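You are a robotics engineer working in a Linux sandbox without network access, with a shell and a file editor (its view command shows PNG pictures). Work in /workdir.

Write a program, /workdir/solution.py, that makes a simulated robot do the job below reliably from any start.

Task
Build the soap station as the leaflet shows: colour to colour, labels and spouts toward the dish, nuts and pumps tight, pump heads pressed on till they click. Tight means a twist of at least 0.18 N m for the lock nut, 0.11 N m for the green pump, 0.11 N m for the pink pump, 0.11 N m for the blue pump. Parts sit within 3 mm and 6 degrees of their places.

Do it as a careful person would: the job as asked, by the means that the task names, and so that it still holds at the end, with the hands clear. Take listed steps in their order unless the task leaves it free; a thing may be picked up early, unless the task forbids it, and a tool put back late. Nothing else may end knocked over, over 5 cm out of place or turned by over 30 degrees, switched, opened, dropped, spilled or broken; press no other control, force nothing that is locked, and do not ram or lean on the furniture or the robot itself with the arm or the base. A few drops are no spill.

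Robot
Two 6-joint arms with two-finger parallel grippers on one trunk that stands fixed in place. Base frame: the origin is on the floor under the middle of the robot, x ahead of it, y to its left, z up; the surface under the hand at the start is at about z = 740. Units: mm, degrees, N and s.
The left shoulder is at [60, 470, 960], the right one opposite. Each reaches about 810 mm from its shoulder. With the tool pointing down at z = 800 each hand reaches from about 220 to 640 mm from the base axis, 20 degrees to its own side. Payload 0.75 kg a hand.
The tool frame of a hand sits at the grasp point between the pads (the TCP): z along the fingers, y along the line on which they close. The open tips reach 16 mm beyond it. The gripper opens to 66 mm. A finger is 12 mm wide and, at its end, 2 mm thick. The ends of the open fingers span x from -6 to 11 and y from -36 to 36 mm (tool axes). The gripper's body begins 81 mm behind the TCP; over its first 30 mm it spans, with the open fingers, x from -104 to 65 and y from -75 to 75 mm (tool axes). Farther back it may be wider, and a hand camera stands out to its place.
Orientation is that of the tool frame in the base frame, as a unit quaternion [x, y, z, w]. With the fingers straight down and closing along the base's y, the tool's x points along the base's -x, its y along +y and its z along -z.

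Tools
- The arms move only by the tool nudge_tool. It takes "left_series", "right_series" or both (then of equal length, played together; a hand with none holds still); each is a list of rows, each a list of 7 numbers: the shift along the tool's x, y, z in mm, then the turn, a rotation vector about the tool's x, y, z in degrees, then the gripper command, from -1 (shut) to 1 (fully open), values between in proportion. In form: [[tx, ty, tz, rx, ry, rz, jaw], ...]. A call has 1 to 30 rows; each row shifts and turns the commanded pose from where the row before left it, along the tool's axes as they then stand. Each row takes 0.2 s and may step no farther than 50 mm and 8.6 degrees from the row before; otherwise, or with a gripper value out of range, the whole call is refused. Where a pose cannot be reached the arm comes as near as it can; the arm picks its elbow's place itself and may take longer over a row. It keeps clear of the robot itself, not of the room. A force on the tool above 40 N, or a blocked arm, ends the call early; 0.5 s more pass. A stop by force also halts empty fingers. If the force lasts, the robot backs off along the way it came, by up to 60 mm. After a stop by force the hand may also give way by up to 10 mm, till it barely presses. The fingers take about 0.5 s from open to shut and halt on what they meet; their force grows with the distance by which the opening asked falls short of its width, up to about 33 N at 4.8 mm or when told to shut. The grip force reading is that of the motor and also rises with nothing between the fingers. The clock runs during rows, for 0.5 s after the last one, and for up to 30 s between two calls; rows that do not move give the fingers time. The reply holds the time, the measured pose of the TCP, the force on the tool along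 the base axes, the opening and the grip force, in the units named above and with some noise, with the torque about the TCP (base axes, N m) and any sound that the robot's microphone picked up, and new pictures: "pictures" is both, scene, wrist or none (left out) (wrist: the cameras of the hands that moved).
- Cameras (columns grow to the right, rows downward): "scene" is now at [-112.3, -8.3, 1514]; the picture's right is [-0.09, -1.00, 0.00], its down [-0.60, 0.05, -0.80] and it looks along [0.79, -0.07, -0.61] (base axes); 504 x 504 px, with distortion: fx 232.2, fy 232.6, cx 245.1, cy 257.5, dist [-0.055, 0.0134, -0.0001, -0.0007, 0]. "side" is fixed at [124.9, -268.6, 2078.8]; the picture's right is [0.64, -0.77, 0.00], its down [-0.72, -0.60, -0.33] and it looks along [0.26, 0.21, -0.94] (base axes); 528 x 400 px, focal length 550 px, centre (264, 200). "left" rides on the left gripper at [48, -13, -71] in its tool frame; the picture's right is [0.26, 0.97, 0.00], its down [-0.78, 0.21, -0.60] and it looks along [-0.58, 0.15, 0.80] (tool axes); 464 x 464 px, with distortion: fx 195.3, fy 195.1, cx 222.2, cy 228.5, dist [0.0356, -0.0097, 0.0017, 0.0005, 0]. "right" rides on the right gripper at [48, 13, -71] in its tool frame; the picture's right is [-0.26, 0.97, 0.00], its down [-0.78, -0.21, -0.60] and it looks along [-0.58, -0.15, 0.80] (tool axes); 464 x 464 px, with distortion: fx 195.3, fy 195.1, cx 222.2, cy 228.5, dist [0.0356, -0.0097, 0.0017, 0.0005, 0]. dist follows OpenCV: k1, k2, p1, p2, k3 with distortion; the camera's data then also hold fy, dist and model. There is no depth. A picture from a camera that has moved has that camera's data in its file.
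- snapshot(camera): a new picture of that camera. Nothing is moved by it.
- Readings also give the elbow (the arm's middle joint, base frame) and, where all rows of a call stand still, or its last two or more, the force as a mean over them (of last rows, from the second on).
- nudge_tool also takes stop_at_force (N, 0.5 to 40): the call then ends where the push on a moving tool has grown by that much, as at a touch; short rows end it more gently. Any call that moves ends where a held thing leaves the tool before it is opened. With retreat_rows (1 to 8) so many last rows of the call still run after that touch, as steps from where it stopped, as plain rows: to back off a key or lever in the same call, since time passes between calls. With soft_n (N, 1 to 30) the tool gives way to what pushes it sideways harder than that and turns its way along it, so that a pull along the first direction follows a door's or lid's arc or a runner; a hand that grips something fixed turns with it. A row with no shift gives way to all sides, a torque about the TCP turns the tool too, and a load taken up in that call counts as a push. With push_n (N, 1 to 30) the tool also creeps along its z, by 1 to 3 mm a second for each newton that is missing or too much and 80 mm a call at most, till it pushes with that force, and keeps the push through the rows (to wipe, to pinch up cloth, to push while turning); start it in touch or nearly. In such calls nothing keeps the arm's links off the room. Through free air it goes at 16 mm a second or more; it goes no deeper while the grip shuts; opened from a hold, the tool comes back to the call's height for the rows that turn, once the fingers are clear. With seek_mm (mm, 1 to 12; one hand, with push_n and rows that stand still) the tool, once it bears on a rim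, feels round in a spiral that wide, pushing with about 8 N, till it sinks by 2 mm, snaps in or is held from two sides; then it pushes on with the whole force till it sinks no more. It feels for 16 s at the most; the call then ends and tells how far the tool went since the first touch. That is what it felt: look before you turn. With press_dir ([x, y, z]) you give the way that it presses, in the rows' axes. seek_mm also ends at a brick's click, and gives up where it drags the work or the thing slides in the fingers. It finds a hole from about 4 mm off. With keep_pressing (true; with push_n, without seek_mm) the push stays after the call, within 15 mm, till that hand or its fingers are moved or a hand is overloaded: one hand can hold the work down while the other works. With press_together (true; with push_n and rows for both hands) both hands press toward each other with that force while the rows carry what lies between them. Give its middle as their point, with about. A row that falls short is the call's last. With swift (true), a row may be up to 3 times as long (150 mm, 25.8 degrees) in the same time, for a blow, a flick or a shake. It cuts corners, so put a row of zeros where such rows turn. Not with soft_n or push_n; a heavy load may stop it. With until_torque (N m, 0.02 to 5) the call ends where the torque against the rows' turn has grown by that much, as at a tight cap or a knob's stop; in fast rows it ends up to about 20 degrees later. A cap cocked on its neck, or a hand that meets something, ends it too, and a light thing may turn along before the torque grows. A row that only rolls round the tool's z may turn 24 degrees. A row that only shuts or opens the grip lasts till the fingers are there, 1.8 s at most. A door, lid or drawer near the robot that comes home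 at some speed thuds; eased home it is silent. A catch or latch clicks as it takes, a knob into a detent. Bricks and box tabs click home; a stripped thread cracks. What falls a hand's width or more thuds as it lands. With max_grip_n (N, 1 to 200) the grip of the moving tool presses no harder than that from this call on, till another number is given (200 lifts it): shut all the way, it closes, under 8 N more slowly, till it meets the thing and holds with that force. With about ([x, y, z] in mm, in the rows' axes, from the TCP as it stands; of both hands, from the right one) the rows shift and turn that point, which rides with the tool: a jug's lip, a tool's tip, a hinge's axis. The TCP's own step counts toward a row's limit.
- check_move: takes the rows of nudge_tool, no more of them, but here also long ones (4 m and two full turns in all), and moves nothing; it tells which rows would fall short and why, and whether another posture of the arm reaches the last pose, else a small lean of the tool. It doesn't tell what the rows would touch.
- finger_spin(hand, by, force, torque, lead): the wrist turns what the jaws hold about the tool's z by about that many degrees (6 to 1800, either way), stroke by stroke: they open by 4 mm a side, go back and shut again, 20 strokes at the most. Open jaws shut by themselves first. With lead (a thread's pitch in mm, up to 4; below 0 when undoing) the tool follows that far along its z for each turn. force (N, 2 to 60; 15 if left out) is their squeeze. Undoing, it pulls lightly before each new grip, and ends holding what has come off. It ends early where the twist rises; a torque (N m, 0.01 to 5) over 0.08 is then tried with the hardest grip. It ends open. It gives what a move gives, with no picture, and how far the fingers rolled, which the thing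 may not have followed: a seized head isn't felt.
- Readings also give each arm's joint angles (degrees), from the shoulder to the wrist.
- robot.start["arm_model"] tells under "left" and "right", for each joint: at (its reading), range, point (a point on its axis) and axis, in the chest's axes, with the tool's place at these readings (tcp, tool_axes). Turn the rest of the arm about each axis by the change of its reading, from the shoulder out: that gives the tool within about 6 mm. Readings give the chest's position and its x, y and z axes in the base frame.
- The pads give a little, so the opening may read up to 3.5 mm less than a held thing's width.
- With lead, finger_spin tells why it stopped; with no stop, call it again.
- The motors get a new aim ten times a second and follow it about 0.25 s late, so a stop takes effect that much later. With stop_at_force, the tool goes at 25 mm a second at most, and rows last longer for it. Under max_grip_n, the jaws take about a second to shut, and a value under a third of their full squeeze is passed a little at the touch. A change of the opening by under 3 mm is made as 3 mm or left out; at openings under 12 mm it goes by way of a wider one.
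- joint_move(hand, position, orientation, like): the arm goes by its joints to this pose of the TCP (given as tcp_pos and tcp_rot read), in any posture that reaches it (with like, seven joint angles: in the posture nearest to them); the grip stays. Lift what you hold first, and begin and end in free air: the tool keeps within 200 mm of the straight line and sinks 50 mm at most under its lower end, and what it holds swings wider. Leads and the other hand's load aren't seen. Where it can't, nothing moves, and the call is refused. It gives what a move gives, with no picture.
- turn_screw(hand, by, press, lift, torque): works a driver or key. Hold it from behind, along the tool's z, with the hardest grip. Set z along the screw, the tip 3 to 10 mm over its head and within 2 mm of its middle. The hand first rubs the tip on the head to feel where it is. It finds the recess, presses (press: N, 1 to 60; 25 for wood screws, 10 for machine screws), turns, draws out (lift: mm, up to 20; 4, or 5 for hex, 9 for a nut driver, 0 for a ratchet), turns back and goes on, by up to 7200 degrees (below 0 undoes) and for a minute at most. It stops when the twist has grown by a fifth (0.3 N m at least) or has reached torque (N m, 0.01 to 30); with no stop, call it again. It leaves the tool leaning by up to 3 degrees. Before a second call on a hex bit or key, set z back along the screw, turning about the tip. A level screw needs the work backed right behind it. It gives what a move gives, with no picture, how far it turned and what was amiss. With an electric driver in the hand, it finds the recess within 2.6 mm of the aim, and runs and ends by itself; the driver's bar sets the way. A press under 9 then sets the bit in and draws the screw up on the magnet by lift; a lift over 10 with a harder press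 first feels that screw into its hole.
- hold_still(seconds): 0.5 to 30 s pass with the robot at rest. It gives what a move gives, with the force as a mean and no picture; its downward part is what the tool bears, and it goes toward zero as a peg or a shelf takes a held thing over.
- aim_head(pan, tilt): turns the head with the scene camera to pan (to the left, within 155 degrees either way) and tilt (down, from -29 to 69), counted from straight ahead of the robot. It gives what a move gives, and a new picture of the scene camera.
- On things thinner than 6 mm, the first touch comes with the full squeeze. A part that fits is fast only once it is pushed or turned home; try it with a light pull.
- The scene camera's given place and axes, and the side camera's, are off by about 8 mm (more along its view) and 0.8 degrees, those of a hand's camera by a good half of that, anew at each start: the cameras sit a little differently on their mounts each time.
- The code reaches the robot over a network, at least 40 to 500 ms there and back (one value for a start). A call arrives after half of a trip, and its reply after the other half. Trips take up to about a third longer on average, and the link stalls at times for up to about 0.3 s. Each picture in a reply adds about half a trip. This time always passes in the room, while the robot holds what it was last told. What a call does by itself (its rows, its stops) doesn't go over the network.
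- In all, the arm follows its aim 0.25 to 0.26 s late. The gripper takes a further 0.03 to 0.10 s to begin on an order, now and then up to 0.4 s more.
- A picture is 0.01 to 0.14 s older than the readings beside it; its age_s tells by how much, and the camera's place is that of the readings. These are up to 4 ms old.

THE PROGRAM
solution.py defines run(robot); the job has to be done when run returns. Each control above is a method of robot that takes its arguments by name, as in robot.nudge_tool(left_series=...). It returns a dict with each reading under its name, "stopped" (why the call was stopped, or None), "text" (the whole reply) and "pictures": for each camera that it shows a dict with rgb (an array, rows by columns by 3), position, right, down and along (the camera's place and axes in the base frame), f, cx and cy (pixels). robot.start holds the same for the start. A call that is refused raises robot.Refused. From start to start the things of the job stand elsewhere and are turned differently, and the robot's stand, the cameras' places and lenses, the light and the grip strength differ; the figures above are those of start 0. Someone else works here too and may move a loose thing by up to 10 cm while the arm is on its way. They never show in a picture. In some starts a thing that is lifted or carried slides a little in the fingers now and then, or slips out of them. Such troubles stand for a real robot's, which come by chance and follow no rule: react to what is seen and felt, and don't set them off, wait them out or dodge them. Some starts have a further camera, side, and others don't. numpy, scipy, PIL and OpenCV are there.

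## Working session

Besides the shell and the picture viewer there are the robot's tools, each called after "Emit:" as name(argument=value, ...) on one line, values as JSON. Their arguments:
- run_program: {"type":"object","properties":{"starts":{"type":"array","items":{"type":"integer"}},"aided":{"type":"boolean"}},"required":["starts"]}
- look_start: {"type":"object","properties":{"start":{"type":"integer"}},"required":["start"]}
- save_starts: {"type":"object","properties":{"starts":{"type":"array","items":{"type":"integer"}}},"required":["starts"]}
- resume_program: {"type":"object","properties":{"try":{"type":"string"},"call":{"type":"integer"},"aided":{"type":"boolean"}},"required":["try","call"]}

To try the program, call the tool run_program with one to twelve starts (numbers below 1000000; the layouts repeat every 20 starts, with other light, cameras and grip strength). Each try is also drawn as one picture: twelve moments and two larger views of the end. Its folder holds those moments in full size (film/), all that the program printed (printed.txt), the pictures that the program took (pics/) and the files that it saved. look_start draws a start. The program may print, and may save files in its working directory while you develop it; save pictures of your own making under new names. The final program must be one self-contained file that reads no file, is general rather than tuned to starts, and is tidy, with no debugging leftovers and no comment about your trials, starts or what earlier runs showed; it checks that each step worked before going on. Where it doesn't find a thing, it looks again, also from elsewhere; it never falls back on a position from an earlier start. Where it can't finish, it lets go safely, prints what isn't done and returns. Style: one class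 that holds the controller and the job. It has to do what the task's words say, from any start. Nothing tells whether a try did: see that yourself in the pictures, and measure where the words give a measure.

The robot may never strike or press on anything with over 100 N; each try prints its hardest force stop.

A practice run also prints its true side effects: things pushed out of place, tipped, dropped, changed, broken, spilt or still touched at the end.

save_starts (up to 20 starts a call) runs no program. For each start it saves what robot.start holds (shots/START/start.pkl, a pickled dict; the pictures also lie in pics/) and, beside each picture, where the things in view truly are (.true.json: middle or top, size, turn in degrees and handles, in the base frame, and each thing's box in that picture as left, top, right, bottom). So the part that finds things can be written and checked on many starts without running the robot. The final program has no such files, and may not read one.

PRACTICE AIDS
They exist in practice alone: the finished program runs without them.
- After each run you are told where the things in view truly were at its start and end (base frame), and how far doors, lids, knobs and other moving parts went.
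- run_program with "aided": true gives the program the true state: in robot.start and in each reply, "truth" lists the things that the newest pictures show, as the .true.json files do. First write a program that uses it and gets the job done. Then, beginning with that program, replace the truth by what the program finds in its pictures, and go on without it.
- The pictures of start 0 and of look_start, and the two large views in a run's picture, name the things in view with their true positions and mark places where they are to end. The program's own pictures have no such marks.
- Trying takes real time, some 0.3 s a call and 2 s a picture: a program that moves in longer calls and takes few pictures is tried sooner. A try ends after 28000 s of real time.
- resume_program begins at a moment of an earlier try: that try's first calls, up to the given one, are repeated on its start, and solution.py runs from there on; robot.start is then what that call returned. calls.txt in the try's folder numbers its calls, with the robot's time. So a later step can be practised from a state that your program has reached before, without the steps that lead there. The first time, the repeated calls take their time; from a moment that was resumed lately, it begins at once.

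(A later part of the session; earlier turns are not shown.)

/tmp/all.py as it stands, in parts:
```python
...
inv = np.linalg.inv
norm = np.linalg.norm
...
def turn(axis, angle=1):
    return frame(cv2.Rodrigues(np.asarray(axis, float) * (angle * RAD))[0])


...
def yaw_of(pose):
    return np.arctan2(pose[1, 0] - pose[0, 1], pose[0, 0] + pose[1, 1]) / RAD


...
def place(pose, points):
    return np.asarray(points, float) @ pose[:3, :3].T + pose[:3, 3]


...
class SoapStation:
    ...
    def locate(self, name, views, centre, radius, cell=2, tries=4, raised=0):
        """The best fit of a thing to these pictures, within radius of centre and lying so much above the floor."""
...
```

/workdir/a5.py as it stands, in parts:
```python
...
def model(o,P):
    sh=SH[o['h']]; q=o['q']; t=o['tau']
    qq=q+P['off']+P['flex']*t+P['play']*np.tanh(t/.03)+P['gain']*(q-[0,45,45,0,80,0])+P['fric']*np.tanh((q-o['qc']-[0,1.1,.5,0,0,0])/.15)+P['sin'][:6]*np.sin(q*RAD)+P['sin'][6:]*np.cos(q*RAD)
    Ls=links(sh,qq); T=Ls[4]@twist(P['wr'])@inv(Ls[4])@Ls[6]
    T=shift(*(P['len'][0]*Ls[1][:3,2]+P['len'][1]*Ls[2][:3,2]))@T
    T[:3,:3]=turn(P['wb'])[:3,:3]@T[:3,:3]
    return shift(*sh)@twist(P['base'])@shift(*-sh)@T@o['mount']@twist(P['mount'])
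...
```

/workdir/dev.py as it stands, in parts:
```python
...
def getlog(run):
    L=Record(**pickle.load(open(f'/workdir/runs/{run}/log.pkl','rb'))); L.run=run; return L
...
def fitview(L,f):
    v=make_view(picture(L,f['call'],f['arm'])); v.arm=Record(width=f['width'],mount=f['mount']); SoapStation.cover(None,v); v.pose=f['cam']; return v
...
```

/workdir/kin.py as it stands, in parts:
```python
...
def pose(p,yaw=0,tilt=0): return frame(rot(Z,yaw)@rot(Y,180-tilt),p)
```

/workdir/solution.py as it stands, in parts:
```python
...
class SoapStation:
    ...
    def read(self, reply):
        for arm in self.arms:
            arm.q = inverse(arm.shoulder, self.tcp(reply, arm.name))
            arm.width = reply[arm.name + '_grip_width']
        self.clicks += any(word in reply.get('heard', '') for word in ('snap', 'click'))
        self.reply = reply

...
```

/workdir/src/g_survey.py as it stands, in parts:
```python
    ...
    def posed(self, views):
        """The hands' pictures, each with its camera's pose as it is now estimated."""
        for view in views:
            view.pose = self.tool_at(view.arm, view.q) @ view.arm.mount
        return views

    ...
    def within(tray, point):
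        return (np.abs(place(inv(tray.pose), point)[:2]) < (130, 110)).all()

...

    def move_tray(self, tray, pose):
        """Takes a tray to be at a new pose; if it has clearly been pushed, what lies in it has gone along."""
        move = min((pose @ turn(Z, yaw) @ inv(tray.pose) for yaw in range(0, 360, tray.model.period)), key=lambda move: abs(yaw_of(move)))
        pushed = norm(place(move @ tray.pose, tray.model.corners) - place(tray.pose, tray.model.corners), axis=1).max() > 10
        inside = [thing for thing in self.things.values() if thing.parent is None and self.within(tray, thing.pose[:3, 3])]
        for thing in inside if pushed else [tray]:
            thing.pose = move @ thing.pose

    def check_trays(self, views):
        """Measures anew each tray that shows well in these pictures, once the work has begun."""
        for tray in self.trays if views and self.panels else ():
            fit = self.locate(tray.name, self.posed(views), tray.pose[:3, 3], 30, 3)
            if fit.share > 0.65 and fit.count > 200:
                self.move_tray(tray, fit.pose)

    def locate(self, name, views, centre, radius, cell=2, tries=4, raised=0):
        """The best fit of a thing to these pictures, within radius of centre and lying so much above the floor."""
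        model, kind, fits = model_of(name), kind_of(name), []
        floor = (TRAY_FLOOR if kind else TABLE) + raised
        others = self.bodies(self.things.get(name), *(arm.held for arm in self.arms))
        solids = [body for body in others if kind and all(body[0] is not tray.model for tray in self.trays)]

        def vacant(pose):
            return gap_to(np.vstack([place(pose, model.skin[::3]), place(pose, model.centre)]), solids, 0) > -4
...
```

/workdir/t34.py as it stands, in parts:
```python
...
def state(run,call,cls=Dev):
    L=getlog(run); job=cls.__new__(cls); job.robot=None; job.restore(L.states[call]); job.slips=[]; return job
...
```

```bash
cd /workdir && cat src/h_job.py src/z_run.py
```

```text
    # ------------------------------------------------------------ the job

    def off_seat(self, thing, pose=None):
        return untwist(inv(self.pose_of(self.things['stand']) @ thing.seat) @ (self.pose_of(thing) if pose is None else pose))

    def sits(self, thing, pose):
        """Whether a thing at this pose lies in its place on the stand, or ready to be screwed or pressed down there."""
        off, kind = self.off_seat(thing, pose), thing.kind
        turned = 0 if kind.rest else abs(off[5])
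        rise = off[2] - kind.rest - 1.5 if kind.rest else off[2] + abs(off[4]) * RAD * thing.model.corners[:, 0].max()
        return norm(off[:2]) < (4 if kind.rest else 2.8) and rise < 3.2 and norm(off[3:5]) < 6 and turned < 5

    def beyond_stand(self, thing):
        """How far a thing's middle lies outside the stand's outline."""
        middle = place(inv(self.pose_of(self.things['stand'])) @ self.pose_of(thing), thing.model.centre)
        return (np.abs(middle[:2]) - STAND_HALF).max()

    def free_spots(self, thing):
        """Poses in, between and just beside the trays in which a thing can rest with room round it."""
        points, spots = self.obstacles(thing), []
        rests = [rest for rest in thing.kind.poses if abs(place(rest, thing.model.corners)[:, 2].min()) < 1.5]
        low, high = sorted(tray.pose[1, 3] for tray in self.trays)
        for rest, _ in itertools.product(rests, range(1500)):
            x, y, yaw = self.rng.uniform((self.front + 45, low - 90, 0), (self.front + 285, high + 200, 360))
            spot = upright(x, y, self.floor_at((x, y, TABLE)), yaw) @ rest
            if place(spot, thing.model.corners)[:, 0].min() > self.front + 30 and all(
                    gap_to(points, [(thing.model, shift(z=z) @ spot)], 14) >= 14 for z in (0, 35, 70)):
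                spots.append(spot)
        if thing.parent is not None and thing.kind.lift < 50 and self.floor_at(thing.origin[:3, 3]) == TRAY_FLOOR:
            spots.append(thing.origin)
        if not spots:
            raise Trouble(f'there is no room for the {thing.name}')
        return np.array(spots)

    def plan_relay(self, thing, goals, arms, choice):
        """The best way to set a thing down, best in a tray, where it can be taken to one of the goals or at least stood up."""
        kind, start, spots = thing.kind, None if thing.parent else self.pose_of(thing), self.free_spots(thing)
        first, second = (np.array([grip.pose for grip in ways]) for ways in (choice, kind.grips))
        there = [(0 if start is None else self.awkwardness(arm, start @ first, 30))
                 + self.awkwardness(arm, spots[:, None] @ first, 30) for arm in arms]
        onward = [self.awkwardness(arm, spots[:, None] @ second, kind.lift) + np.minimum(
            self.awkwardness(arm, np.array(goals)[:, None] @ second, self.headroom(thing)).min(0),
            [15 + grip.tilt ** 2 / 400 for grip in kind.grips]) for arm in self.arms]
        standing = [spot for spot in spots if spot[2, 2] > 0.7 > self.pose_of(thing)[2, 2]][:12]
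        outside = 1.5 * np.array([self.floor_at(spot[:3, 3]) == TABLE for spot in spots])
        hopes, way = np.min(there, (0, 2)) + np.minimum(np.min(onward, (0, 2)), 30) + outside, Record(cost=np.inf)
        for k in itertools.takewhile(lambda k: hopes[k] < way.cost - 0.5, np.argsort(hopes)[:40]):
            other = self.plan(thing, start, [spots[k]], arms, choice)
            if other.cost < way.cost:
                further = max(self.plan(thing, shift(y=y) @ spots[k], goals, self.arms).cost for y in (-4, 4))
                if further > 15 and standing:
                    further = min(further, 12 + self.plan(thing, spots[k], standing, self.arms).cost)
                other.cost += outside[k] + min(further, 30)
            way = min(way, other, key=lambda way: way.cost)
        return way

    def relay(self, thing, way):
        """Carries a thing to a free spot and sets it down."""
        def above(height):
            return shift(z=height) @ way.goal @ inv(thing.pose)

        if way.cost == np.inf:
            raise Trouble(f'the {thing.name} cannot be moved to a better place')
        note('relay', thing.name, way.cost, way.arm.name, way.grip.tilt, way.grip.width, untwist(way.goal))
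        arm = self.fetch(thing, way)
        self.see(self.travel(arm, above(30), look=True), thing)
        self.slide(arm, above(8), 8)
        self.lower(arm, (self.pose_of(arm) - above(0))[2, 3], 4, 2)
        view = self.release(arm, thing, None, way.goal, np.ones(6))
        self.see(view, self.add_thing(thing.name, way.goal, (3, 3, 0.7, 0.7, 0.7, 5)))
        self.inspect(thing)

    def shoves(self, thing, arm, way):
        """The ways to push a thing along a heading with the shut fingers, as far as there is room for both."""
        skin, others, points = place(thing.pose, thing.model.skin), self.obstacles(thing), self.obstacles()
        spot = np.r_[place(thing.pose, 9 * Z)[:2], self.floor_at(thing.pose[:3, 3]) + 7]
        for yaw, tilt in itertools.product(bearing(way) + np.array([0, -25, 25]), (0, 20, 35, 42, 49)):
            tool, far = pinch(spot, yaw, tilt), 0
            while gap_to(skin, hand_at(tool, 0), 4) < 4:
                tool = shift(*-2 * way) @ tool
            cost = self.awkwardness(arm, tool[None], 30)[0] + self.hindrance(arm, tool, 0, points)
            while cost < 8 and far < 60 and gap_to(others, [(thing.model, shift(*way * far) @ thing.pose)], 0) > -2 and self.clearance(
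                    arm, self.joints_for(arm, shift(*way * (far + 7)) @ tool), others, 0, limit=2) >= 2:
                far += 3
            if far > 10:
                yield Record(arm=arm, tool=tool, way=way, far=far, cost=cost - far / 4)

    def shove(self, thing):
        """Pushes a thing that cannot be gripped where it lies to where it has more room."""
        arm, choice, best = self.nearest_arm(thing.pose[:3, 3]), [*thing.kind.grips, *thing.kind.makeshifts], Record(cost=np.inf)
        for angle in range(0, 360, 20):
            for push in sorted(self.shoves(thing, arm, heading(angle)), key=lambda push: push.cost)[:1]:
                end = shift(*push.way * push.far) @ thing.pose
                push.cost += min(self.plan(thing, end, [end], [arm], choice).cost, 25)
                note('shove?', angle, push.far, push.cost, push.tool[:3, 2])
                best = min(best, push, key=lambda push: push.cost)
        if best.cost == np.inf:
            raise Trouble(f'the {thing.name} cannot be got at')
        hold, arm.jaw = inv(thing.pose) @ best.tool, -1.0
        self.see(self.travel(arm, withdrawn(best.tool, 70), look=True), thing)
        self.steer(arm, lambda: withdrawn(thing.pose @ hold, 25), [thing], tolerance=1.5)
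        self.steer(arm, lambda: thing.pose @ hold, [thing], tolerance=1.5, tries=1)
        self.level(arm, best.tool[2, 3])
        start = self.pose_of(arm)
        self.slide(arm, shift(*best.way * (best.far + 4)) @ start, 5)
        self.slide(arm, start, 12)
        self.rise(arm, 70)
        self.search(thing.name, thing.pose[:3, 3] + best.way * best.far)

    def fetch(self, thing, way):
        if not way.arm.held:
            self.make_room(way.arm)
            self.take(way.arm, thing, way.grip)
        return way.arm

    @staticmethod
    def present_grip(arm):
        return Record(pose=inv(arm.held.pose), width=arm.width, tilt=0, cost=0, back=0)

    def put(self, step):
        """Carries a thing to its seat on the stand, or else prepares for that."""
        stand, thing = self.things['stand'], self.things[step.name]
        goals = [self.pose_of(stand) @ step.seat @ turn(Z, yaw) for yaw in range(0, 360, thing.model.period or 15)]
        if thing.parent is None:
            arms, choice, lying = self.arms, [*thing.kind.grips, *thing.kind.makeshifts], thing.pose[2, 2] < 0.7
            way = self.plan(thing, thing.pose, goals, arms)
        else:
            arms, choice, lying = [thing.parent], [self.present_grip(thing.parent)], False
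            way = self.plan(thing, None, goals, arms, choice) if step.tries % 2 else Record(cost=np.inf)
        detour = self.plan_relay(thing, goals, arms, choice) if way.cost > (4 if lying else DETOUR) else Record(cost=np.inf)
        if way.cost < min(detour.cost + (-3 if lying and step.tries < 4 else step.tries), 2 * DETOUR):
            note('plan', thing.name, way.cost, way.arm.name, way.grip.tilt)
            thing.seat = inv(self.pose_of(stand)) @ way.goal
            self.seat(self.fetch(thing, way), [self.things[name] for name in step.hosts])
            return
        if detour.cost < (np.inf if step.stuck or lying else 30) or thing.parent:
            self.relay(thing, detour)
            step.stuck = []
        elif detour.cost < np.inf or not lying and len(step.stuck) < 2 and self.beyond_stand(thing) < 110:
            note('stuck', thing.name)
            step.stuck.append(self.pose_of(stand))
        elif lying or step.mishaps > 2:
            self.shove(thing)
        else:
            raise Trouble(f'the {thing.name} cannot be gripped')
        step.costs, step.detour = None, step.detour + DETOUR

    def seat(self, arm, hosts):
        """Brings the held thing over its seat, lowers it in and lets go."""
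        stand, thing, kind = self.things['stand'], arm.held, arm.held.kind

        def above(height):
            offsets = [place(host.pose, host.model.corners[:, 2].max() * Z) - host.seat[:3, 3] for host in hosts]
            aside = np.mean(offsets or [ORIGIN], 0) * (1, 1, 0)
            return shift(z=height) @ self.pose_of(stand) @ shift(*aside) @ thing.seat @ inv(thing.pose)

        tube = -thing.model.corners[:, 2].min()
        if self.watch(self.travel(arm, above(kind.entry + tube + 22), look=True), stand, *hosts, thing)[0].lost:
            raise Trouble('the stand is not where it was')
        if tube > 1:
            self.steer(arm, lambda: above(kind.entry + tube + 8), [stand, *hosts, thing], place(thing.pose, -tube * Z), 2)
            self.watch(self.slide(arm, above(kind.entry + tube - 25), 8, look=True), stand, *hosts, thing)
        clicks = self.clicks
        self.insert(arm, above, [stand, *hosts])
        if kind is KINDS['head']:
            self.bear_down(arm, thing, clicks)
        pose = inv(self.pose_of(stand)) @ above(0 if thing.clicked else kind.rest) @ thing.pose
        self.watch(self.release(arm, thing, stand, pose, kind.play), stand, thing)
        note('left', self.off_seat(thing))

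    def view_stand(self, count, *things):
        """Pictures of the stand and of these things on it, each with the stand's pose in it."""
        stand, views = self.things['stand'], []
        centre = place(self.pose_of(stand), 50 * Z)
        for view in self.look_round(self.nearest_arm(centre), centre, count, (230, 290)):
            fit = self.watch(view, stand)[0]
            for thing in things:
                self.see(view, thing, thing.least)
            if fit.good:
                views.append(Record(**vars(view), stand=fit.pose))
        if len(views) < 2:
            raise Trouble('the stand is not where it was')
        return views

    def confirm(self, thing, views=()):
        """Compares a thing's place on the stand with other poses; if it clearly lies elsewhere, it counts as loose."""
        for again in (False, True):
            views = [*views, *self.view_stand(5)] if again or not views else views
            for view in views:
                view.pose = self.pose_of(self.things['stand']) @ inv(view.stand)
            home = fit_views(views, thing.model, self.pose_of(thing), thing.kind.play, self.bodies(thing))
            rival = fit_freely(views, thing.model, home.pose, self.bodies(thing))
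            best = rival if rival.share > home.share + 0.09 else home
            note('confirm', thing.name, 'share %.2f' % home.share, self.off_seat(thing, home.pose), 'share %.2f' % rival.share, self.off_seat(thing, rival.pose))
            if best.share > 0.45 and self.sits(thing, best.pose) or thing.twist or thing.clicked:
                return
        if best.share > thing.kind.plain:
            self.add_thing(thing.name, best.pose, (1, 1, 1, 1, 1, 2))
        else:
            self.search(thing.name, self.add_thing(thing.name, best.pose, np.ones(6)).pose[:3, 3], views)

    def done(self, step):
        thing = self.things[step.name]
        return thing.parent is self.things['stand'] and {
            'put': True, 'screw': self.tight(thing), 'press': thing.clicked, 'turn': abs(yaw_of(thing.pose)) < 2.5}[step.action]

    def pending(self):
        return [step for panel in self.panels for step in panel if not self.done(step)]

    def advance(self):
        """Works on the first step that is not done, with the stand where the arms reach best."""
        steps = self.pending()
        step, thing = steps[0], self.things[steps[0].name]
        astray = thing.parent is None and self.beyond_stand(thing) < 5
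        for _ in range(0 if astray or any(arm.held for arm in self.arms) else 8):
            goal = self.best_place(steps)
            if goal is None:
                break
            self.shift_stand(goal)
        if step.action == 'put':
            self.put(step)
        elif step.action == 'screw':
            self.screw(thing)
        elif step.action == 'press':
            self.press(thing, step.tries > 1)
        else:
            self.align(thing)

    def clear_hands(self):
        """After a mishap: opens the fingers that carry nothing, and raises the hands."""
        for arm in self.arms:
            self.relax(arm)
            if arm.held and arm.width < max(arm.span - 5, arm.span / 3):
                self.add_thing(arm.held.name, self.pose_of(arm.held), np.ones(6))
                arm.held = None
            if not arm.held and arm.jaw == -1 and arm.width > 3:
                self.set_jaws(arm, arm.width + 12)
            if self.pose_of(arm)[2, 3] < 940:
                self.rise(arm, 50 + 45 * (arm.held is not None and arm.held.kind.lift > 50))

    def recover(self, step):
        """Finds out how things are after a step went wrong."""
        self.clear_hands()
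        stand, thing = self.things['stand'], self.things[step.name]
        self.inspect(stand)
        if thing.parent is stand:
            self.confirm(thing)
        elif thing.parent is None:
            was, step.costs = thing.pose[:3, 3], None
            if norm(self.search(thing.name, was).pose[:3, 3] - was) < 5:
                thing.least = 0.36
        else:
            self.make_room(thing.parent)
            self.cov[np.ix_(thing.slot, thing.slot)] += 0.3 * self.slack(thing)
            for view in self.look_round(thing.parent, place(self.pose_of(stand), 22 * Z), 3):
                self.watch(view, stand, thing)

    def review(self, panel):
        """Looks at what a panel of the leaflet has added, and takes up again what is amiss."""
        things = [self.things[step.name] for step in panel if step.action == 'put']
        for thing in things:
            self.loosen(thing.slot, thing.kind.play)
        views = self.view_stand(3, *things)
        self.check_trays(views)
        for thing in things:
            self.confirm(thing, views)
            if thing.name.endswith('bottle') and thing.parent and self.labels(thing, views)[0] < -0.5:
                if self.labels(thing, views + self.view_stand(5)).argmax():
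                    self.find_label(self.add_thing(thing.name, self.pose_of(thing), np.ones(6)), views)

    def assemble(self):
        for panel in self.panels:
            troubled, step = False, panel[0]
            while not all(step.checked for step in panel):
                step = step if troubled else next((step for step in panel if not self.done(step)), panel[-1])
                step.tries += not troubled
                if step.tries + step.mishaps > 20:
                    raise Trouble(f'the {step.name} was tried too often')
                try:
                    if troubled:
                        self.recover(step)
                    elif not self.done(step):
                        self.advance()
                    else:
                        self.review(panel)
                        for other in panel:
                            other.checked = self.done(other)
                    troubled = False
                    self.checkpoint(step.action + ' ' + step.name)
                except Trouble as trouble:
                    note('TROUBLE', trouble)
                    troubled, step.mishaps = True, step.mishaps + 1

    def prepare(self):
        self.survey()
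        pumps = sorted(COLOURS, key=lambda colour: self.things[colour + ' pump'].pose[2, 2] < 0.7)
        self.panels, self.places = leaflet_steps(self.pockets, pumps), self.stand_places()
        self.checkpoint('surveyed')

    def retire(self):
        """Sets down what a hand still holds, and takes the hands away from the work."""
        self.clear_hands()
        for arm in self.arms:
            if arm.held:
                self.relay(arm.held, self.plan_relay(arm.held, [arm.held.origin], [arm], [self.present_grip(arm)]))
        for arm in self.arms:
            self.park(arm)

    def work(self):
        for task in (self.prepare, self.assemble):
            try:
                task()
            except (Trouble, self.robot.Refused) as trouble:
                print('Stopped:', trouble)
                break
        try:
            self.retire()
        except (Trouble, self.robot.Refused) as trouble:
            print('The hands could not be cleared:', trouble)
        left = ', '.join(f'{step.action} {step.name}' for step in self.pending()) if self.panels else 'all of the job'
        print(f'Not done: {left}.' if left else 'The soap station is built.')
def run(robot):
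    SoapStation(robot).work()
```

```bash
cd /workdir && cat t49.py && ls runs | tail -30 && nproc
```

```text
from t34 import *
import re
for run in sys.argv[1:]:
    L=getlog(run); out=[]; t0=time.process_time(); n=0
    for l in open(f'runs/{run}/trace.txt'):
        w=l.split()
        if len(w)>3 and (w[2]=='confirm' and w[3] in('dish','grid','bar') or w[2:5]==['confirm','nut','1'] or w[2:4]==['confirm','green'] or w[2]=='dragged'):
            c=int(w[0]); k=2 if w[2]=='dragged' else 3
            job=state(run,min(s for s in L.states if s>=c)); views=[]
            for cc in range(c-k+1,c+1):
                F=[f for f in L.fits if f['call']==cc]
                if F: v=fitview(L,F[-1]); v.pose=F[-1]['cam']; views.append(v)
            for tray in job.trays:
                fit=job.locate(tray.name,views,tray.pose[:3,3],30,3); n+=1
                if fit.share>.65 and fit.count>100: out.append('%d%s n%d %s'%(c,tray.name[0],fit.count,np.r_[(fit.pose-tray.pose)[:2,3],wrap(yaw_of(fit.pose)-yaw_of(tray.pose),180)].round().astype(int)))
    print(run[-3:],'cpu/locate %.1f'%((time.process_time()-t0)/n),'; '.join(out))
037_start231
037_start234
037_start236
037_start238
037_start239
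038_start228
039_start231
040_start240
040_start243
040_start245
040_start247
040_start249
040_start250
040_start252
040_start253
040_start255
040_start257
041_start249
042_start260
042_start261
042_start262
042_start264
042_start266
042_start268
042_start269
042_start270
042_start271
042_start276
042_start278
042_start279
2
```

```bash
cd /workdir && cat > t51.py <<'EOF'
from t34 import *
for run in sys.argv[1:]:
    L=getlog(run); out=[]
    for l in open(f'runs/{run}/trace.txt'):
        w=l.split()
        if len(w)>3 and (w[2]=='confirm' and w[3] in('dish','grid','bar') or w[2:5]==['confirm','nut','1'] or w[2:4]==['confirm','green'] or w[2]=='dragged'):
            c=int(w[0]); k=2 if w[2]=='dragged' else 3
            job=state(run,min(s for s in L.states if s>=c)); views=[]
            for cc in range(c-k+1,c+1):
                F=[f for f in L.fits if f['call']==cc]
                if F: v=fitview(L,F[-1]); v.pose=F[-1]['cam']; views.append(v)
            for tray in job.trays:
                fit=job.locate(tray.name,views,tray.pose[:3,3],30,3)
                if fit.share>.65 and fit.count>100:
                    move=min((fit.pose@turn(Z,yaw)@inv(tray.pose) for yaw in range(0,360,tray.model.period)),key=lambda m:abs(yaw_of(m)))
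                    d=norm(place(move@tray.pose,tray.model.corners)-place(tray.pose,tray.model.corners),axis=1).max()
                    out.append('%d%s n%d s%.2f d%.0f'%(c,tray.name[0],fit.count,fit.share,d))
    print(run[-3:],'; '.join(out),flush=True)
EOF
(timeout 500 python t51.py 042_start260 042_start261 042_start262 042_start264 042_start266 042_start268 > /tmp/a.txt 2>&1 &) ; timeout 500 python t51.py 042_start269 042_start270 042_start271 042_start276 042_start278 042_start279 > /tmp/b.txt 2>&1; sleep 10; grep -v locate /tmp/a.txt /tmp/b.txt | cut -c1-400
```

```text
/tmp/a.txt:260 204b n132 s0.69 d2; 447b n117 s0.72 d8; 620b n198 s0.87 d4; 736b n229 s0.82 d5
/tmp/a.txt:261 44b n139 s0.80 d13; 100b n185 s0.82 d0; 141b n144 s0.82 d2; 206b n145 s0.80 d0; 232b n142 s0.83 d2; 439b n146 s0.80 d2; 644b n155 s0.79 d1
/tmp/a.txt:262 78b n105 s0.73 d6
/tmp/a.txt:264 217b n105 s0.78 d2
/tmp/a.txt:266 64b n135 s0.72 d3; 123p n154 s0.88 d16; 139b n177 s0.73 d7; 768b n184 s0.82 d6
/tmp/a.txt:268 42b n144 s0.76 d10; 99b n113 s0.73 d13; 132b n139 s0.76 d10; 256b n140 s0.75 d8; 353b n205 s0.77 d8; 391b n118 s0.74 d4; 627b n174 s0.70 d12; 804b n127 s0.77 d6; 898b n138 s0.75 d6
/tmp/b.txt:269 120b n128 s0.81 d6; 238b n155 s0.81 d3; 626b n251 s0.90 d3; 716b n136 s0.69 d3
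/tmp/b.txt:270 152b n176 s0.77 d1; 413b n133 s0.71 d8; 596b n222 s0.81 d3; 681b n122 s0.73 d13
/tmp/b.txt:271 166b n109 s0.84 d3; 181b n111 s0.85 d6; 256b n146 s0.81 d7; 284b n163 s0.75 d4; 550b n151 s0.83 d5; 749b n134 s0.82 d30; 847b n187 s0.77 d6
/tmp/b.txt:276 101b n105 s0.78 d1; 215b n121 s0.81 d1; 689b n175 s0.76 d3
/tmp/b.txt:278 50b n131 s0.71 d3; 298b n144 s0.76 d1; 335b n138 s0.79 d2; 553b n110 s0.82 d2; 725b n100 s0.81 d3
/tmp/b.txt:279 134b n111 s0.85 d5; 213b n160 s0.77 d4; 239b n147 s0.79 d5; 668p n100 s0.90 d3
```

```bash
cd /workdir && cat > e1.py <<'EOF'
import re
p='src/g_survey.py'; s=open(p).read()
a=s.index('    def move_tray(self'); b=s.index('    def locate(self')
s=s[:a]+'''    def check_trays(self, views):
        """Measures the trays anew; where one has clearly been pushed, what lies in it has gone along."""
        for tray in self.trays if views and self.panels else ():
            fit = self.locate(tray.name, self.posed(views), tray.pose[:3, 3], 30, 3)
            if fit.share < 0.65:
                continue
            moves = [fit.pose @ turn(Z, yaw) @ inv(tray.pose) for yaw in range(0, 360, tray.model.period)]
            move, rim = min(moves, key=lambda move: abs(yaw_of(move))), place(tray.pose, tray.model.corners)
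            far = norm(place(move, rim) - rim, axis=1).max()
            if fit.count > (100 if far > 20 else 200):
                inside = [thing for thing in self.things.values() if thing.parent is None and self.within(tray, thing.pose[:3, 3])]
                for thing in inside if far > 10 else [tray]:
                    thing.pose = move @ thing.pose

'''+s[b:]
open(p,'w').write(s)
EOF
python e1.py && python build.py final && python -m pyflakes solution.py 2>&1 | head; grep -n "note\|checkpoint" solution.py; awk '{ if (length($0)>140) c++ } END {print c" lines >140"}' solution.py; awk '{ if (length($0)>120) c++ } END {print c" lines >120"}' solution.py; cat dev_tail.py full.py
```

```text
2203 lines
python3.13: No module named pyflakes
6 lines >140
74 lines >120


# ======================================================================== development harness
import pickle, time, traceback, base64, zlib
np.set_printoptions(precision=2, suppress=True, linewidth=200)
NAMES = {'soap station stand': 'stand', 'drip dish': 'dish', 'drip grid': 'grid', 'lock bar': 'bar', 'pump bottle tray': 'left tray',
         'soap stand tray': 'right tray', 'soap station leaflet': 'leaflet', 'lock nut': 'nut'}
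for _c in COLOURS:
    NAMES.update({_c + ' pump bottle': _c + ' bottle', _c + ' pump': _c + ' pump', _c + ' pump head': _c + ' head'})
LOG = Record(calls=[], fits=[], lines=[], shots=0, t=0.0, states={}, truth={}, quiet=True)


def note(*words):
    LOG.lines.append('%3d %6.1f ' % (len(LOG.calls), LOG.t) + ' '.join(str(w) for w in words))
    if not LOG.quiet:
        print(LOG.lines[-1])


class Logged:
    def __init__(self, robot):
        self.robot, self.Refused, self.start = robot, robot.Refused, robot.start
        LOG.start = {k: v for k, v in robot.start.items()}

    def __getattr__(self, name):
        if name == 'truth': raise AttributeError(name)
        def call(**args):
            try:
                r = getattr(self.robot, name)(**args)
            except self.Refused as e:
                LOG.calls.append((name, args, str(e))); note('REFUSED', name, e); raise
            light = {k: v for k, v in r.items() if k != 'pictures'}
            light['pictures'] = {c: {**{k: v for k, v in p.items() if k != 'rgb'}, 'sum': int(np.asarray(p['rgb']).sum())} for c, p in r.get('pictures', {}).items()}
            LOG.calls.append((name, args, light)); LOG.t = r.get('time_s', LOG.t)
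            if r.get('pictures') and r.get('truth'): self.truth = {i: t for i, t in enumerate(r['truth'])}
            if r.get('stopped'): note('STOPPED', name, r['stopped'])
            known = ('time_s', 'left_', 'right_', 'head pan', 'chest', 'head pan', 'left joints', 'right joints', 'truth', 'text', 'pictures', 'stopped', 'stops so far')
            extra = {k: v for k, v in r.items() if not k.startswith(known)}
            if extra: note(name, extra)
            return r
        return call


def true_pose(t):
    name = NAMES.get(t['name'], '')
    pose = upright(*t['centre'][:2], t['foot_top_z'][0], t['yaw'])
    if name.endswith('pump'): pose = pose @ shift(z=70)
    if name.endswith('head'): pose = pose @ shift(y=21.5)
    if name.endswith('tray'): pose = pose @ turn(Z, 90)
    return pose




class Dev(SoapStation):
    def match(self, view, model, pose, dependence, behind=(), doubt=0.0, starts=1):
        fit = super().match(view, model, pose, dependence, behind, doubt, starts)
        fit.name = next((n for n, t in self.things.items() if t.model is model and np.allclose(self.pose_of(t), pose)), 'fingers')
        fit.view, fit.expected, fit.wide = view, inv(self.pose_of(view.arm) @ view.arm.mount) @ pose, np.ndim(doubt) > 0 and np.abs(doubt).max() > 0
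        return fit

    def absorb(self, fit, least):
        super().absorb(fit, least); view = fit.view
        LOG.fits.append(dict(call=len(LOG.calls), name=fit.name, arm=view.arm.name, expected=fit.expected, pose=fit.pose, good=fit.good, cov=fit.cov,
                             width=view.arm.width, mount=view.arm.mount, cam=self.pose_of(view.arm) @ view.arm.mount, q=view.arm.q, share=fit.share,
                             world={n: self.pose_of(t) for n, t in self.things.items()}))
        if fit.count or fit.share: note('   fit', fit.name, ({4: 'FAR', 1: 'SLID', 0.1: 'ok crept'}.get(getattr(fit, 'slid', 0), 'ok ')) if fit.good else 'BAD', 'share %.2f n %d off %.1f' % (fit.share, fit.count, fit.off), fit.away.round(1))
        return fit

    def follow(self, arm, path, look=False, push=None, **options):
        q0, aim0 = arm.q, arm.aim
        view = super().follow(arm, path, look, push, **options)
        if getattr(LOG, 'moves', False): note('      want', path[-1] - q0, 'err', arm.q - path[-1], 'tcp', (self.tool_at(arm, arm.q) - self.tool_at(arm, path[-1]))[:3, 3].round(1))
        return view

    def checkpoint(self, label):
        state = {k: v for k, v in vars(self).items() if k not in ('robot', 'views', 'reply')}
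        for t in self.things.values(): t.model = t.kind = None
        LOG.states[len(LOG.calls)] = pickle.dumps(state)
        self.relink()
        note('=====', label)
        if hasattr(self.robot, 'truth'):
            T = self.robot.truth; st = next((true_pose(t) for t in T.values() if NAMES.get(t['name'], '') == 'stand'), None)
            for t in T.values():
                if st is not None and label.split(' ', 1)[-1].rstrip(' 12') == NAMES.get(t['name'], ''): note('  truth', t['name'], untwist(inv(st) @ true_pose(t)).round(1)[[0, 1, 2, 5]])

    def restore(self, blob):
        vars(self).update(pickle.loads(blob))
        for t in self.things.values(): vars(t).setdefault('missed', False); vars(t).setdefault('slips', [])
        for p in self.panels:
            for t in p:
                if not hasattr(t, 'mishaps'): t.mishaps, t.tries, t.costs = 0, t.tries // 2, None
                vars(t).setdefault('detour', DETOUR)
        self.relink()

    def relink(self):
        for n, t in self.things.items(): t.model, t.kind = model_of(n), kind_of(n)


def run(robot):
    t0 = time.process_time()
    if STATE:
        job = Dev.__new__(Dev); job.robot, job.views = Logged(robot), []; LOG.calls += [('', {}, '')] * BASE
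        job.restore(zlib.decompress(base64.b64decode(STATE))); job.read(robot.start)
    else:
        job = Dev(Logged(robot))
    try:
        experiment(job)
    except Exception:
        note(traceback.format_exc()[-500:]); print(traceback.format_exc()[-150:])
    note('cpu %.0f' % (time.process_time() - t0))
    if LOG.quiet:
        pickle.dump(vars(LOG), open('log.pkl', 'wb')); open('trace.txt', 'w').write('\n'.join(LOG.lines) + '\n')
    return job
def experiment(s): s.work()
```

```bash
cd /workdir && cat > lint.py <<'EOF'
import ast,re,collections
src=open('solution.py').read(); tree=ast.parse(src)
words=collections.Counter(re.findall(r'[A-Za-z_]\w*',src))
print('once:',[w for w in {n.name for n in ast.walk(tree) if isinstance(n,(ast.FunctionDef,ast.ClassDef))}|{n.id for n in ast.walk(tree) if isinstance(n,ast.Name) and isinstance(n.ctx,ast.Store)} if words[w]==1])
for f in ast.walk(tree):
    if isinstance(f,ast.FunctionDef):
        st={n.id for n in ast.walk(f) if isinstance(n,ast.Name) and isinstance(n.ctx,ast.Store)}|{a.arg for a in f.args.args}
        ld={n.id for n in ast.walk(f) if isinstance(n,ast.Name) and isinstance(n.ctx,ast.Load)}
        if st-ld-{'_'}: print(f.name,'unused',st-ld-{'_'})
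loads={n.attr for n in ast.walk(tree) if isinstance(n,ast.Attribute) and isinstance(n.ctx,ast.Load)}
st={n.attr for n in ast.walk(tree) if isinstance(n,ast.Attribute) and isinstance(n.ctx,ast.Store)}
st|={k.arg for n in ast.walk(tree) if isinstance(n,ast.Call) and getattr(n.func,'id','')=='Record' for k in n.keywords}
print('attrs never read',st-loads)
# default args never passed
defs={f.name:f for f in ast.walk(tree) if isinstance(f,ast.FunctionDef)}
for name,f in defs.items():
    args=[a.arg for a in f.args.args if a.arg!='self']; nd=len(f.args.defaults)
    calls=[c for c in ast.walk(tree) if isinstance(c,ast.Call) and (getattr(c.func,'id',None)==name or getattr(c.func,'attr',None)==name)]
    for i,a in list(enumerate(args))[len(args)-nd:] if nd else []:
        if not any(len(c.args)>i or any(isinstance(x,ast.Starred) for x in c.args) or any(k.arg in(a,None) for k in c.keywords) for c in calls): print(name,'default never overridden',a)
print('blank runs',[src[:m.start()].count('\n') for m in re.finditer(r'\n\n\n\n',src)])
for i,l in enumerate(src.split('\n'),1):
    if len(l)>120: print(i,len(l),end='; ')
EOF
python lint.py
```

```text
once: ['on_level', '__init__', 'run']
slack unused {'self'}
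cover unused {'self'}
swing unused {'self', 'arm'}
viewpoint unused {'self'}
screw unused {'stroke'}
attrs never read {None}
set_jaws default never overridden look
rise default never overridden pace
travel default never overridden margin
blank runs [121, 402]
114 121; 389 128; 413 122; 414 141; 422 134; 436 124; 443 128; 472 127; 484 128; 485 124; 500 123; 517 130; 534 123; 540 125; 546 134; 553 130; 554 134; 555 126; 585 130; 602 125; 643 123; 645 122; 649 124; 682 134; 727 141; 736 128; 741 135; 747 145; 751 139; 756 128; 772 132; 774 135; 778 140; 800 143; 844 126; 845 124; 925 129; 1007 121; 1040 129; 1079 129; 1087 122; 1160 126; 1162 131; 1185 123; 1285 131; 1347 125; 1416 135; 1430 122; 1450 122; 1480 124; 1494 126; 1533 141; 1540 138; 1543 138; 1571 126; 1601 138; 1603 131; 1615 129; 1639 121; 1677 131; 1721 131; 1739 129; 1756 129; 1763 129; 1783 136; 1815 123; 1864 143; 1890 126; 1922 127; 1967 135; 1975 129; 2014 124; 2043 122; 2085 128; 
```

```bash
cd /workdir && awk 'length($0)>120 {print FILENAME":"FNR": "$0}' src/*.py | grep -v "note(" | sed 's/^src\///' 
```

```text
a_geom.py:114:     bend = np.arccos(np.clip((x * x + y * y + z * z - UPPER_ARM ** 2 - FOREARM ** 2) / (2 * UPPER_ARM * FOREARM), -1, 1))
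b_vision.py:265:             return Record(pose=expected, cov=cov, info=np.zeros((6, 6)), pull=np.zeros(6), share=0.0, count=0, shown=0, off=0.0)
b_vision.py:289:     steps = np.random.default_rng(0).standard_normal((starts - 1, 6)) @ np.linalg.cholesky(0.8 * cov + 1e-9 * np.eye(6)).T
b_vision.py:290:     seeds = [search_pose(view, model, pose, cov, behind)] + [search_pose(view, model, pose @ twist(step), cov / 4, behind) for step in steps]
b_xsearch.py:5:     """The edges that the views show at height z, as complex numbers over a grid; of twice the angle where either contrast will do."""
b_xsearch.py:19:     """Yields the poses, like rest but turned and within radius of centre, where a model's outline from above shows best."""
b_xsearch.py:26:     spots, levels, inward, cues = points[pick, :2] @ (1, 1j) / cell, (points[pick, 2] / 3).round() * 3, inward[pick], cues[pick]
b_xsearch.py:55:             info, pull = info + trust @ fit.info, pull + trust @ (fit.info @ untwist(inv(camera @ pose) @ fit.pose) + fit.pull)
b_xsearch.py:67:         seeds.append(view.pose @ search_pose(view, model, camera @ pose, doubt, [(other, camera @ at) for other, at in others]))
b_xsearch.py:68:     return max((fit_views(views, model, seed, (2.5, 2.5, 3, 5, 5, 3), others) for seed in seeds), key=lambda fit: fit.share)
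b_xsearch.py:83:                 evidence += np.clip(1.2 - 2 * middle / plain, -1, 1) * min(facing / 0.3, 1) * min(clear[25:].mean() * 2, 1)
c_things.py:14:     near, far, heel, root = np.array([(9.8, -0.8, 13.7), (-0.5, -0.8, 13.7), (20.75, 21, -39), (-23.85, 5.3, -55)]) * (1, side, 1)
c_things.py:31:               box((-120, 120), (-11, 5), (4, 18)), box((-120, 120), (5, 12), (4, 32)), box((-120, 120), (58, 65), (4, 32))]
c_things.py:37:                    box((s * 23, s * 34), (5, 65), (4, 32)), cylinder(x, ROW, (32, 97), 6), cylinder(x, ROW, (97, 119), 3.75)]
c_things.py:43:     return shape([rectangle(length, width, 15.8, 1, BRIGHT, BRIGHT, radius=0.9, corner=6)], [box(length, width, (0, 16))], period=180)
c_things.py:50:         edges += [edge((-70, s * 18, z), (70, s * 18, z), face * Z, s * Y, DARK, FAINT, step=4) for z, face in ((20, 1), (0, -1))]
c_things.py:51:         edges += [corners(length, rail, (1, 16), DARK, step=1), edge((s * 71, -18, 20), (s * 71, 18, 20), Z, s * X, EITHER, step=1.5)]
c_things.py:52:         edges += [edge((s * x, -12, 20), (s * x, 12, 20), Z, s * X, NONE, FAINT, step=8) for x in np.linspace(-67.45, 71, 18)]
c_things.py:82:                   ring(Z * 112.3, 11.1, 1, hue, rounding=1), ring(Z * 110.5, 7.55, 1, BRIGHT, BRIGHT, hole=True, step=2), *label],
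c_things.py:99:     spout = [edge((s, -52, z), (s, -13, z), face * Z, s * X, hue, radius=2, step=1.5) for s in (-1, 1) for face, z in levels]
d_arm.py:5: ARM_ERRORS = (0.6, 0.4, 0.4, 2.2, 2.2, 2.2, 4.5, 4.5, 7, 0.5, 0.5, 0.5, 5, 5, 6, 0.3, 0.3, 0.3)  # joints, camera, shoulder
d_arm.py:7: SLIDES = (0, 0, 1), (0.1, 1.5, 1), (1, 5, 1), (4, 7, 12)  # share of a thing's slack, penalty on its fit, number of starts
d_arm.py:11: PLINTH = np.array([(190, y, z) for y in range(-600, 600, 5) for z in (810, 835)])  # the front edge of the robot's own stand
d_arm.py:44:     """A tool pose moved away from a grip: up to back mm along the fingers, then as nearly upward as the plane between them allows."""
d_arm.py:89:     return [Record(pose=pinch(np.array([*at, low]), yaw, tilt), width=width, tilt=tilt, cost=cost, back=0) for yaw in yaws for tilt in tilts]
d_arm.py:98:     return [grip for tilt in ANY_TILT for grip in grips(width, low, ROUND, tilts=[tilt], cost=max(2.5 - abs(tilt + 34) / 9, 0))]
d_arm.py:103:     return [Record(pose=upright(0, 0, height, yaw) @ turn(Y, 180 - tilt) @ shift(z=5 - TIP), width=width, tilt=tilt, cost=cost, back=0)
d_arm.py:109:     return [Record(pose=upright(0, 0, thickness / 2, yaw) @ turn(X, side) @ shift(z=-radius - TIP), width=thickness, tilt=90, cost=cost, back=35)
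d_arm.py:113: def handling(lift, entry, home, ways, poses=(UPRIGHT,), rest=0.0, twist=0.0, travel=0.0, makeshifts=(), plain=0.52, seeks=0, firmness=1.0):
d_arm.py:118:     play = (0.4, 0.4, 2.5, 0.3, 0.3, 0.5) if twist else (0.8, 0.8, 2.5, 1.5, 1.5, 6) if rest else (1.2, 1.2, 0.4, 0.3, 0.3, 1.5)
d_arm.py:134:     'nut': handling(30, 14, 11.2, grips(24.6, 3, ROUND, tilts=ANY_TILT), [UPRIGHT, lying(12.3)], rest=7.7, twist=0.18, travel=2200),
d_arm.py:136:                      makeshifts=side_grips(15, 27.5, 2) + side_grips(5, -28, 3) + side_grips(5, -60, 3.5) + rim_grips(18.4, 8.5, 2.5)),
d_arm.py:140: STAND_GRIPS = [grip for x in (-103, -82, -57, -28, 0, 28, 57, 82, 103) for grip in grips(59.7, 20, LENGTHWISE, (x, ROW), cost=abs(x) / 110)]
d_arm.py:162:             [step(action, colour + ' pump', pockets[colour], ROW, 109, colour + ' bottle') for colour in pumps for action in ('put', 'screw')],
e_core.py:40:         thing = self.things.setdefault(name, Record(name=name, model=model_of(name), kind=kind_of(name), slot=slot, slips=[]))
e_core.py:41:         thing.seat, thing.turned, thing.twist, thing.clicked, thing.missed, thing.least = None, 0.0, 0.0, False, False, 0.48
e_core.py:121:         known, best = (view, thing.model, self.pose_of(thing), self.dependence(thing), self.bodies(thing)), Record(score=-np.inf)
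e_core.py:203:         self.read(self.robot.nudge_tool(**{arm.name + '_series': rows}, pictures='wrist' if look else 'none', **options))
e_core.py:236:             arm.aim = np.where(moved, 0.3 * arm.aim + 0.7 * (rest + arm.lead * band), np.clip(arm.aim, rest - band, rest + band))
e_core.py:275:         return [(thing.model, self.pose_of(thing)) for thing in self.things.values() if all(thing is not other for other in but)]
e_core.py:283:         bodies = hand_at(frames[6], width) + ([(arm.held.model, frames[6] @ arm.held.pose)] if arm.held and laden else [])
f_handle.py:12:         """How much firm and loose things are in the way of hand and arm at a tool pose; open fingers may brush loose ones."""
f_handle.py:14:         if any(self.clearance(arm, q, points, width + spare, 1, laden=False) < -0.5 for points, spare in ((firm, 5), (loose, -2))):
f_handle.py:37:                           + self.awkwardness(arm, np.array(goals)[:, None] @ poses, self.headroom(thing)) for arm in arms])
f_handle.py:138:             way = [aside * share + 8 * Z for share in (0.3, 0.6, 1)] + [aside + z * Z for z in np.linspace(25, thing.kind.lift, 5)]
f_handle.py:205:             hover, inside = min(level if attempt % 3 < 2 else np.inf, kind.entry) + 5, min(inside, max(level - 4, kind.home))
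g_fasten.py:68:             thing.pose[2, 3] = thing.seat[2, 3] + kind.rest * max(1 - thing.turned / kind.travel, 0) * (thing.twist < 0.5 * kind.twist)
g_fasten.py:82:         """One stroke, slow and watched where the thread may end; tells whether it met more than the wrist's frictions."""
g_fasten.py:102:         while len(twists) < 12 and thing.twist <= thing.kind.twist + 0.04 and arm.q[5] < JOINT_HIGH[5] and arm.width > 15:
g_fasten.py:134:         """Presses a head onto its pump with the shut fingers, until it clicks or, if pressed again, is found to be home."""
g_fasten.py:148:         rise = place(self.pose_of(arm), TIP * Z)[2] - place(self.pose_of(stand) @ thing.seat, thing.model.corners)[:, 2].max()
g_stand.py:20:                           for yaw in range(0, 360, 15) for depth in (10, 28, 50, 75, 105, 140) for y in np.arange(low + 180, high - 180, 9)])
g_stand.py:27:         built = np.vstack([stand.model.skin] + [place(other.seat, model_of(other.name).skin) for other in steps if other.action == 'put'])
g_stand.py:30:         taking = np.array([[grip.cost for grip in thing.kind.grips] + self.awkwardness(arm, tools, thing.kind.lift) for arm in self.arms])
g_stand.py:58:                     costs = np.minimum(costs, taking[g] + crowded + self.awkwardness(arm, poses @ tool, self.headroom(thing)))
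g_stand.py:88:         bends = [[(self.front + depth, middle + aside, share) for share in (0, 1)] for depth in (110, 138, 165) for aside in (0, -15, 15)]
g_stand.py:90:         for bend, angle in itertools.product([[], *bends], [turning, turning - 360 * np.sign(turning)][:1 + (abs(turning) > 140)]):
g_stand.py:102:         choice = STAND_GRIPS + [grip for bottle in bottles for grip in grips(43.7, 74, LENGTHWISE, bottle.pose[:2, 3], cost=1.5)]
g_stand.py:126:         """Slides the gripped stand through these poses, pulling against its friction (N); tells how far it then lags."""
g_survey.py:7:             yaw, tilt, lean = bearing(target - arm.shoulder) + self.rng.uniform(-160, 160), *self.rng.uniform((-25, -22), (35, 22))
g_survey.py:51:                 inside = [thing for thing in self.things.values() if thing.parent is None and self.within(tray, thing.pose[:3, 3])]
g_survey.py:69:                 fits.append(Record(**vars(fit), rest=rest, score=fit.share * min(fit.count * cell / 120, 1) - 0.004 * abs(rise)))
g_survey.py:87:         flat = upright(*best.pose[:2, 3], self.floor_at(best.pose[:3, 3]) if kind else TABLE, yaw_of(best.pose @ inv(best.rest)))
g_survey.py:94:         spots = [centre] * (1 + bool(views)) + [centre + 190 * heading(angle) for angle in (90, -90, 180, 0, 135, -135, 45, -45)]
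g_survey.py:114:         return np.array([label_evidence(self.posed(views), pose @ turn(Z, yaw), hue, self.bodies(bottle)) for yaw in range(0, 360, 90)])
g_survey.py:147:             colours = lookup(blurred(view, 0.7), pixels(view, place(inv(view.pose) @ stand.pose, floors)).reshape(3, 9, 2))
g_survey.py:196:         contents = [f'{colour} {part}' for part in ('bottle', 'head', 'pump') for colour in COLOURS], ['bar', 'dish', 'grid', 'nut 1', 'nut 2']
h_job.py:4:         return untwist(inv(self.pose_of(self.things['stand']) @ thing.seat) @ (self.pose_of(thing) if pose is None else pose))
h_job.py:36:         """The best way to set a thing down, best in a tray, where it can be taken to one of the goals or at least stood up."""
h_job.py:82:             while cost < 8 and far < 60 and gap_to(others, [(thing.model, shift(*way * far) @ thing.pose)], 0) > -2 and self.clearance(
h_job.py:90:         arm, choice, best = self.nearest_arm(thing.pose[:3, 3]), [*thing.kind.grips, *thing.kind.makeshifts], Record(cost=np.inf)
h_job.py:130:         detour = self.plan_relay(thing, goals, arms, choice) if way.cost > (4 if lying else DETOUR) else Record(cost=np.inf)
h_job.py:161:             self.steer(arm, lambda: above(kind.entry + tube + 8), [stand, *hosts, thing], place(thing.pose, -tube * Z), 2)
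h_job.py:205:             'put': True, 'screw': self.tight(thing), 'press': thing.clicked, 'turn': abs(yaw_of(thing.pose)) < 2.5}[step.action]
```

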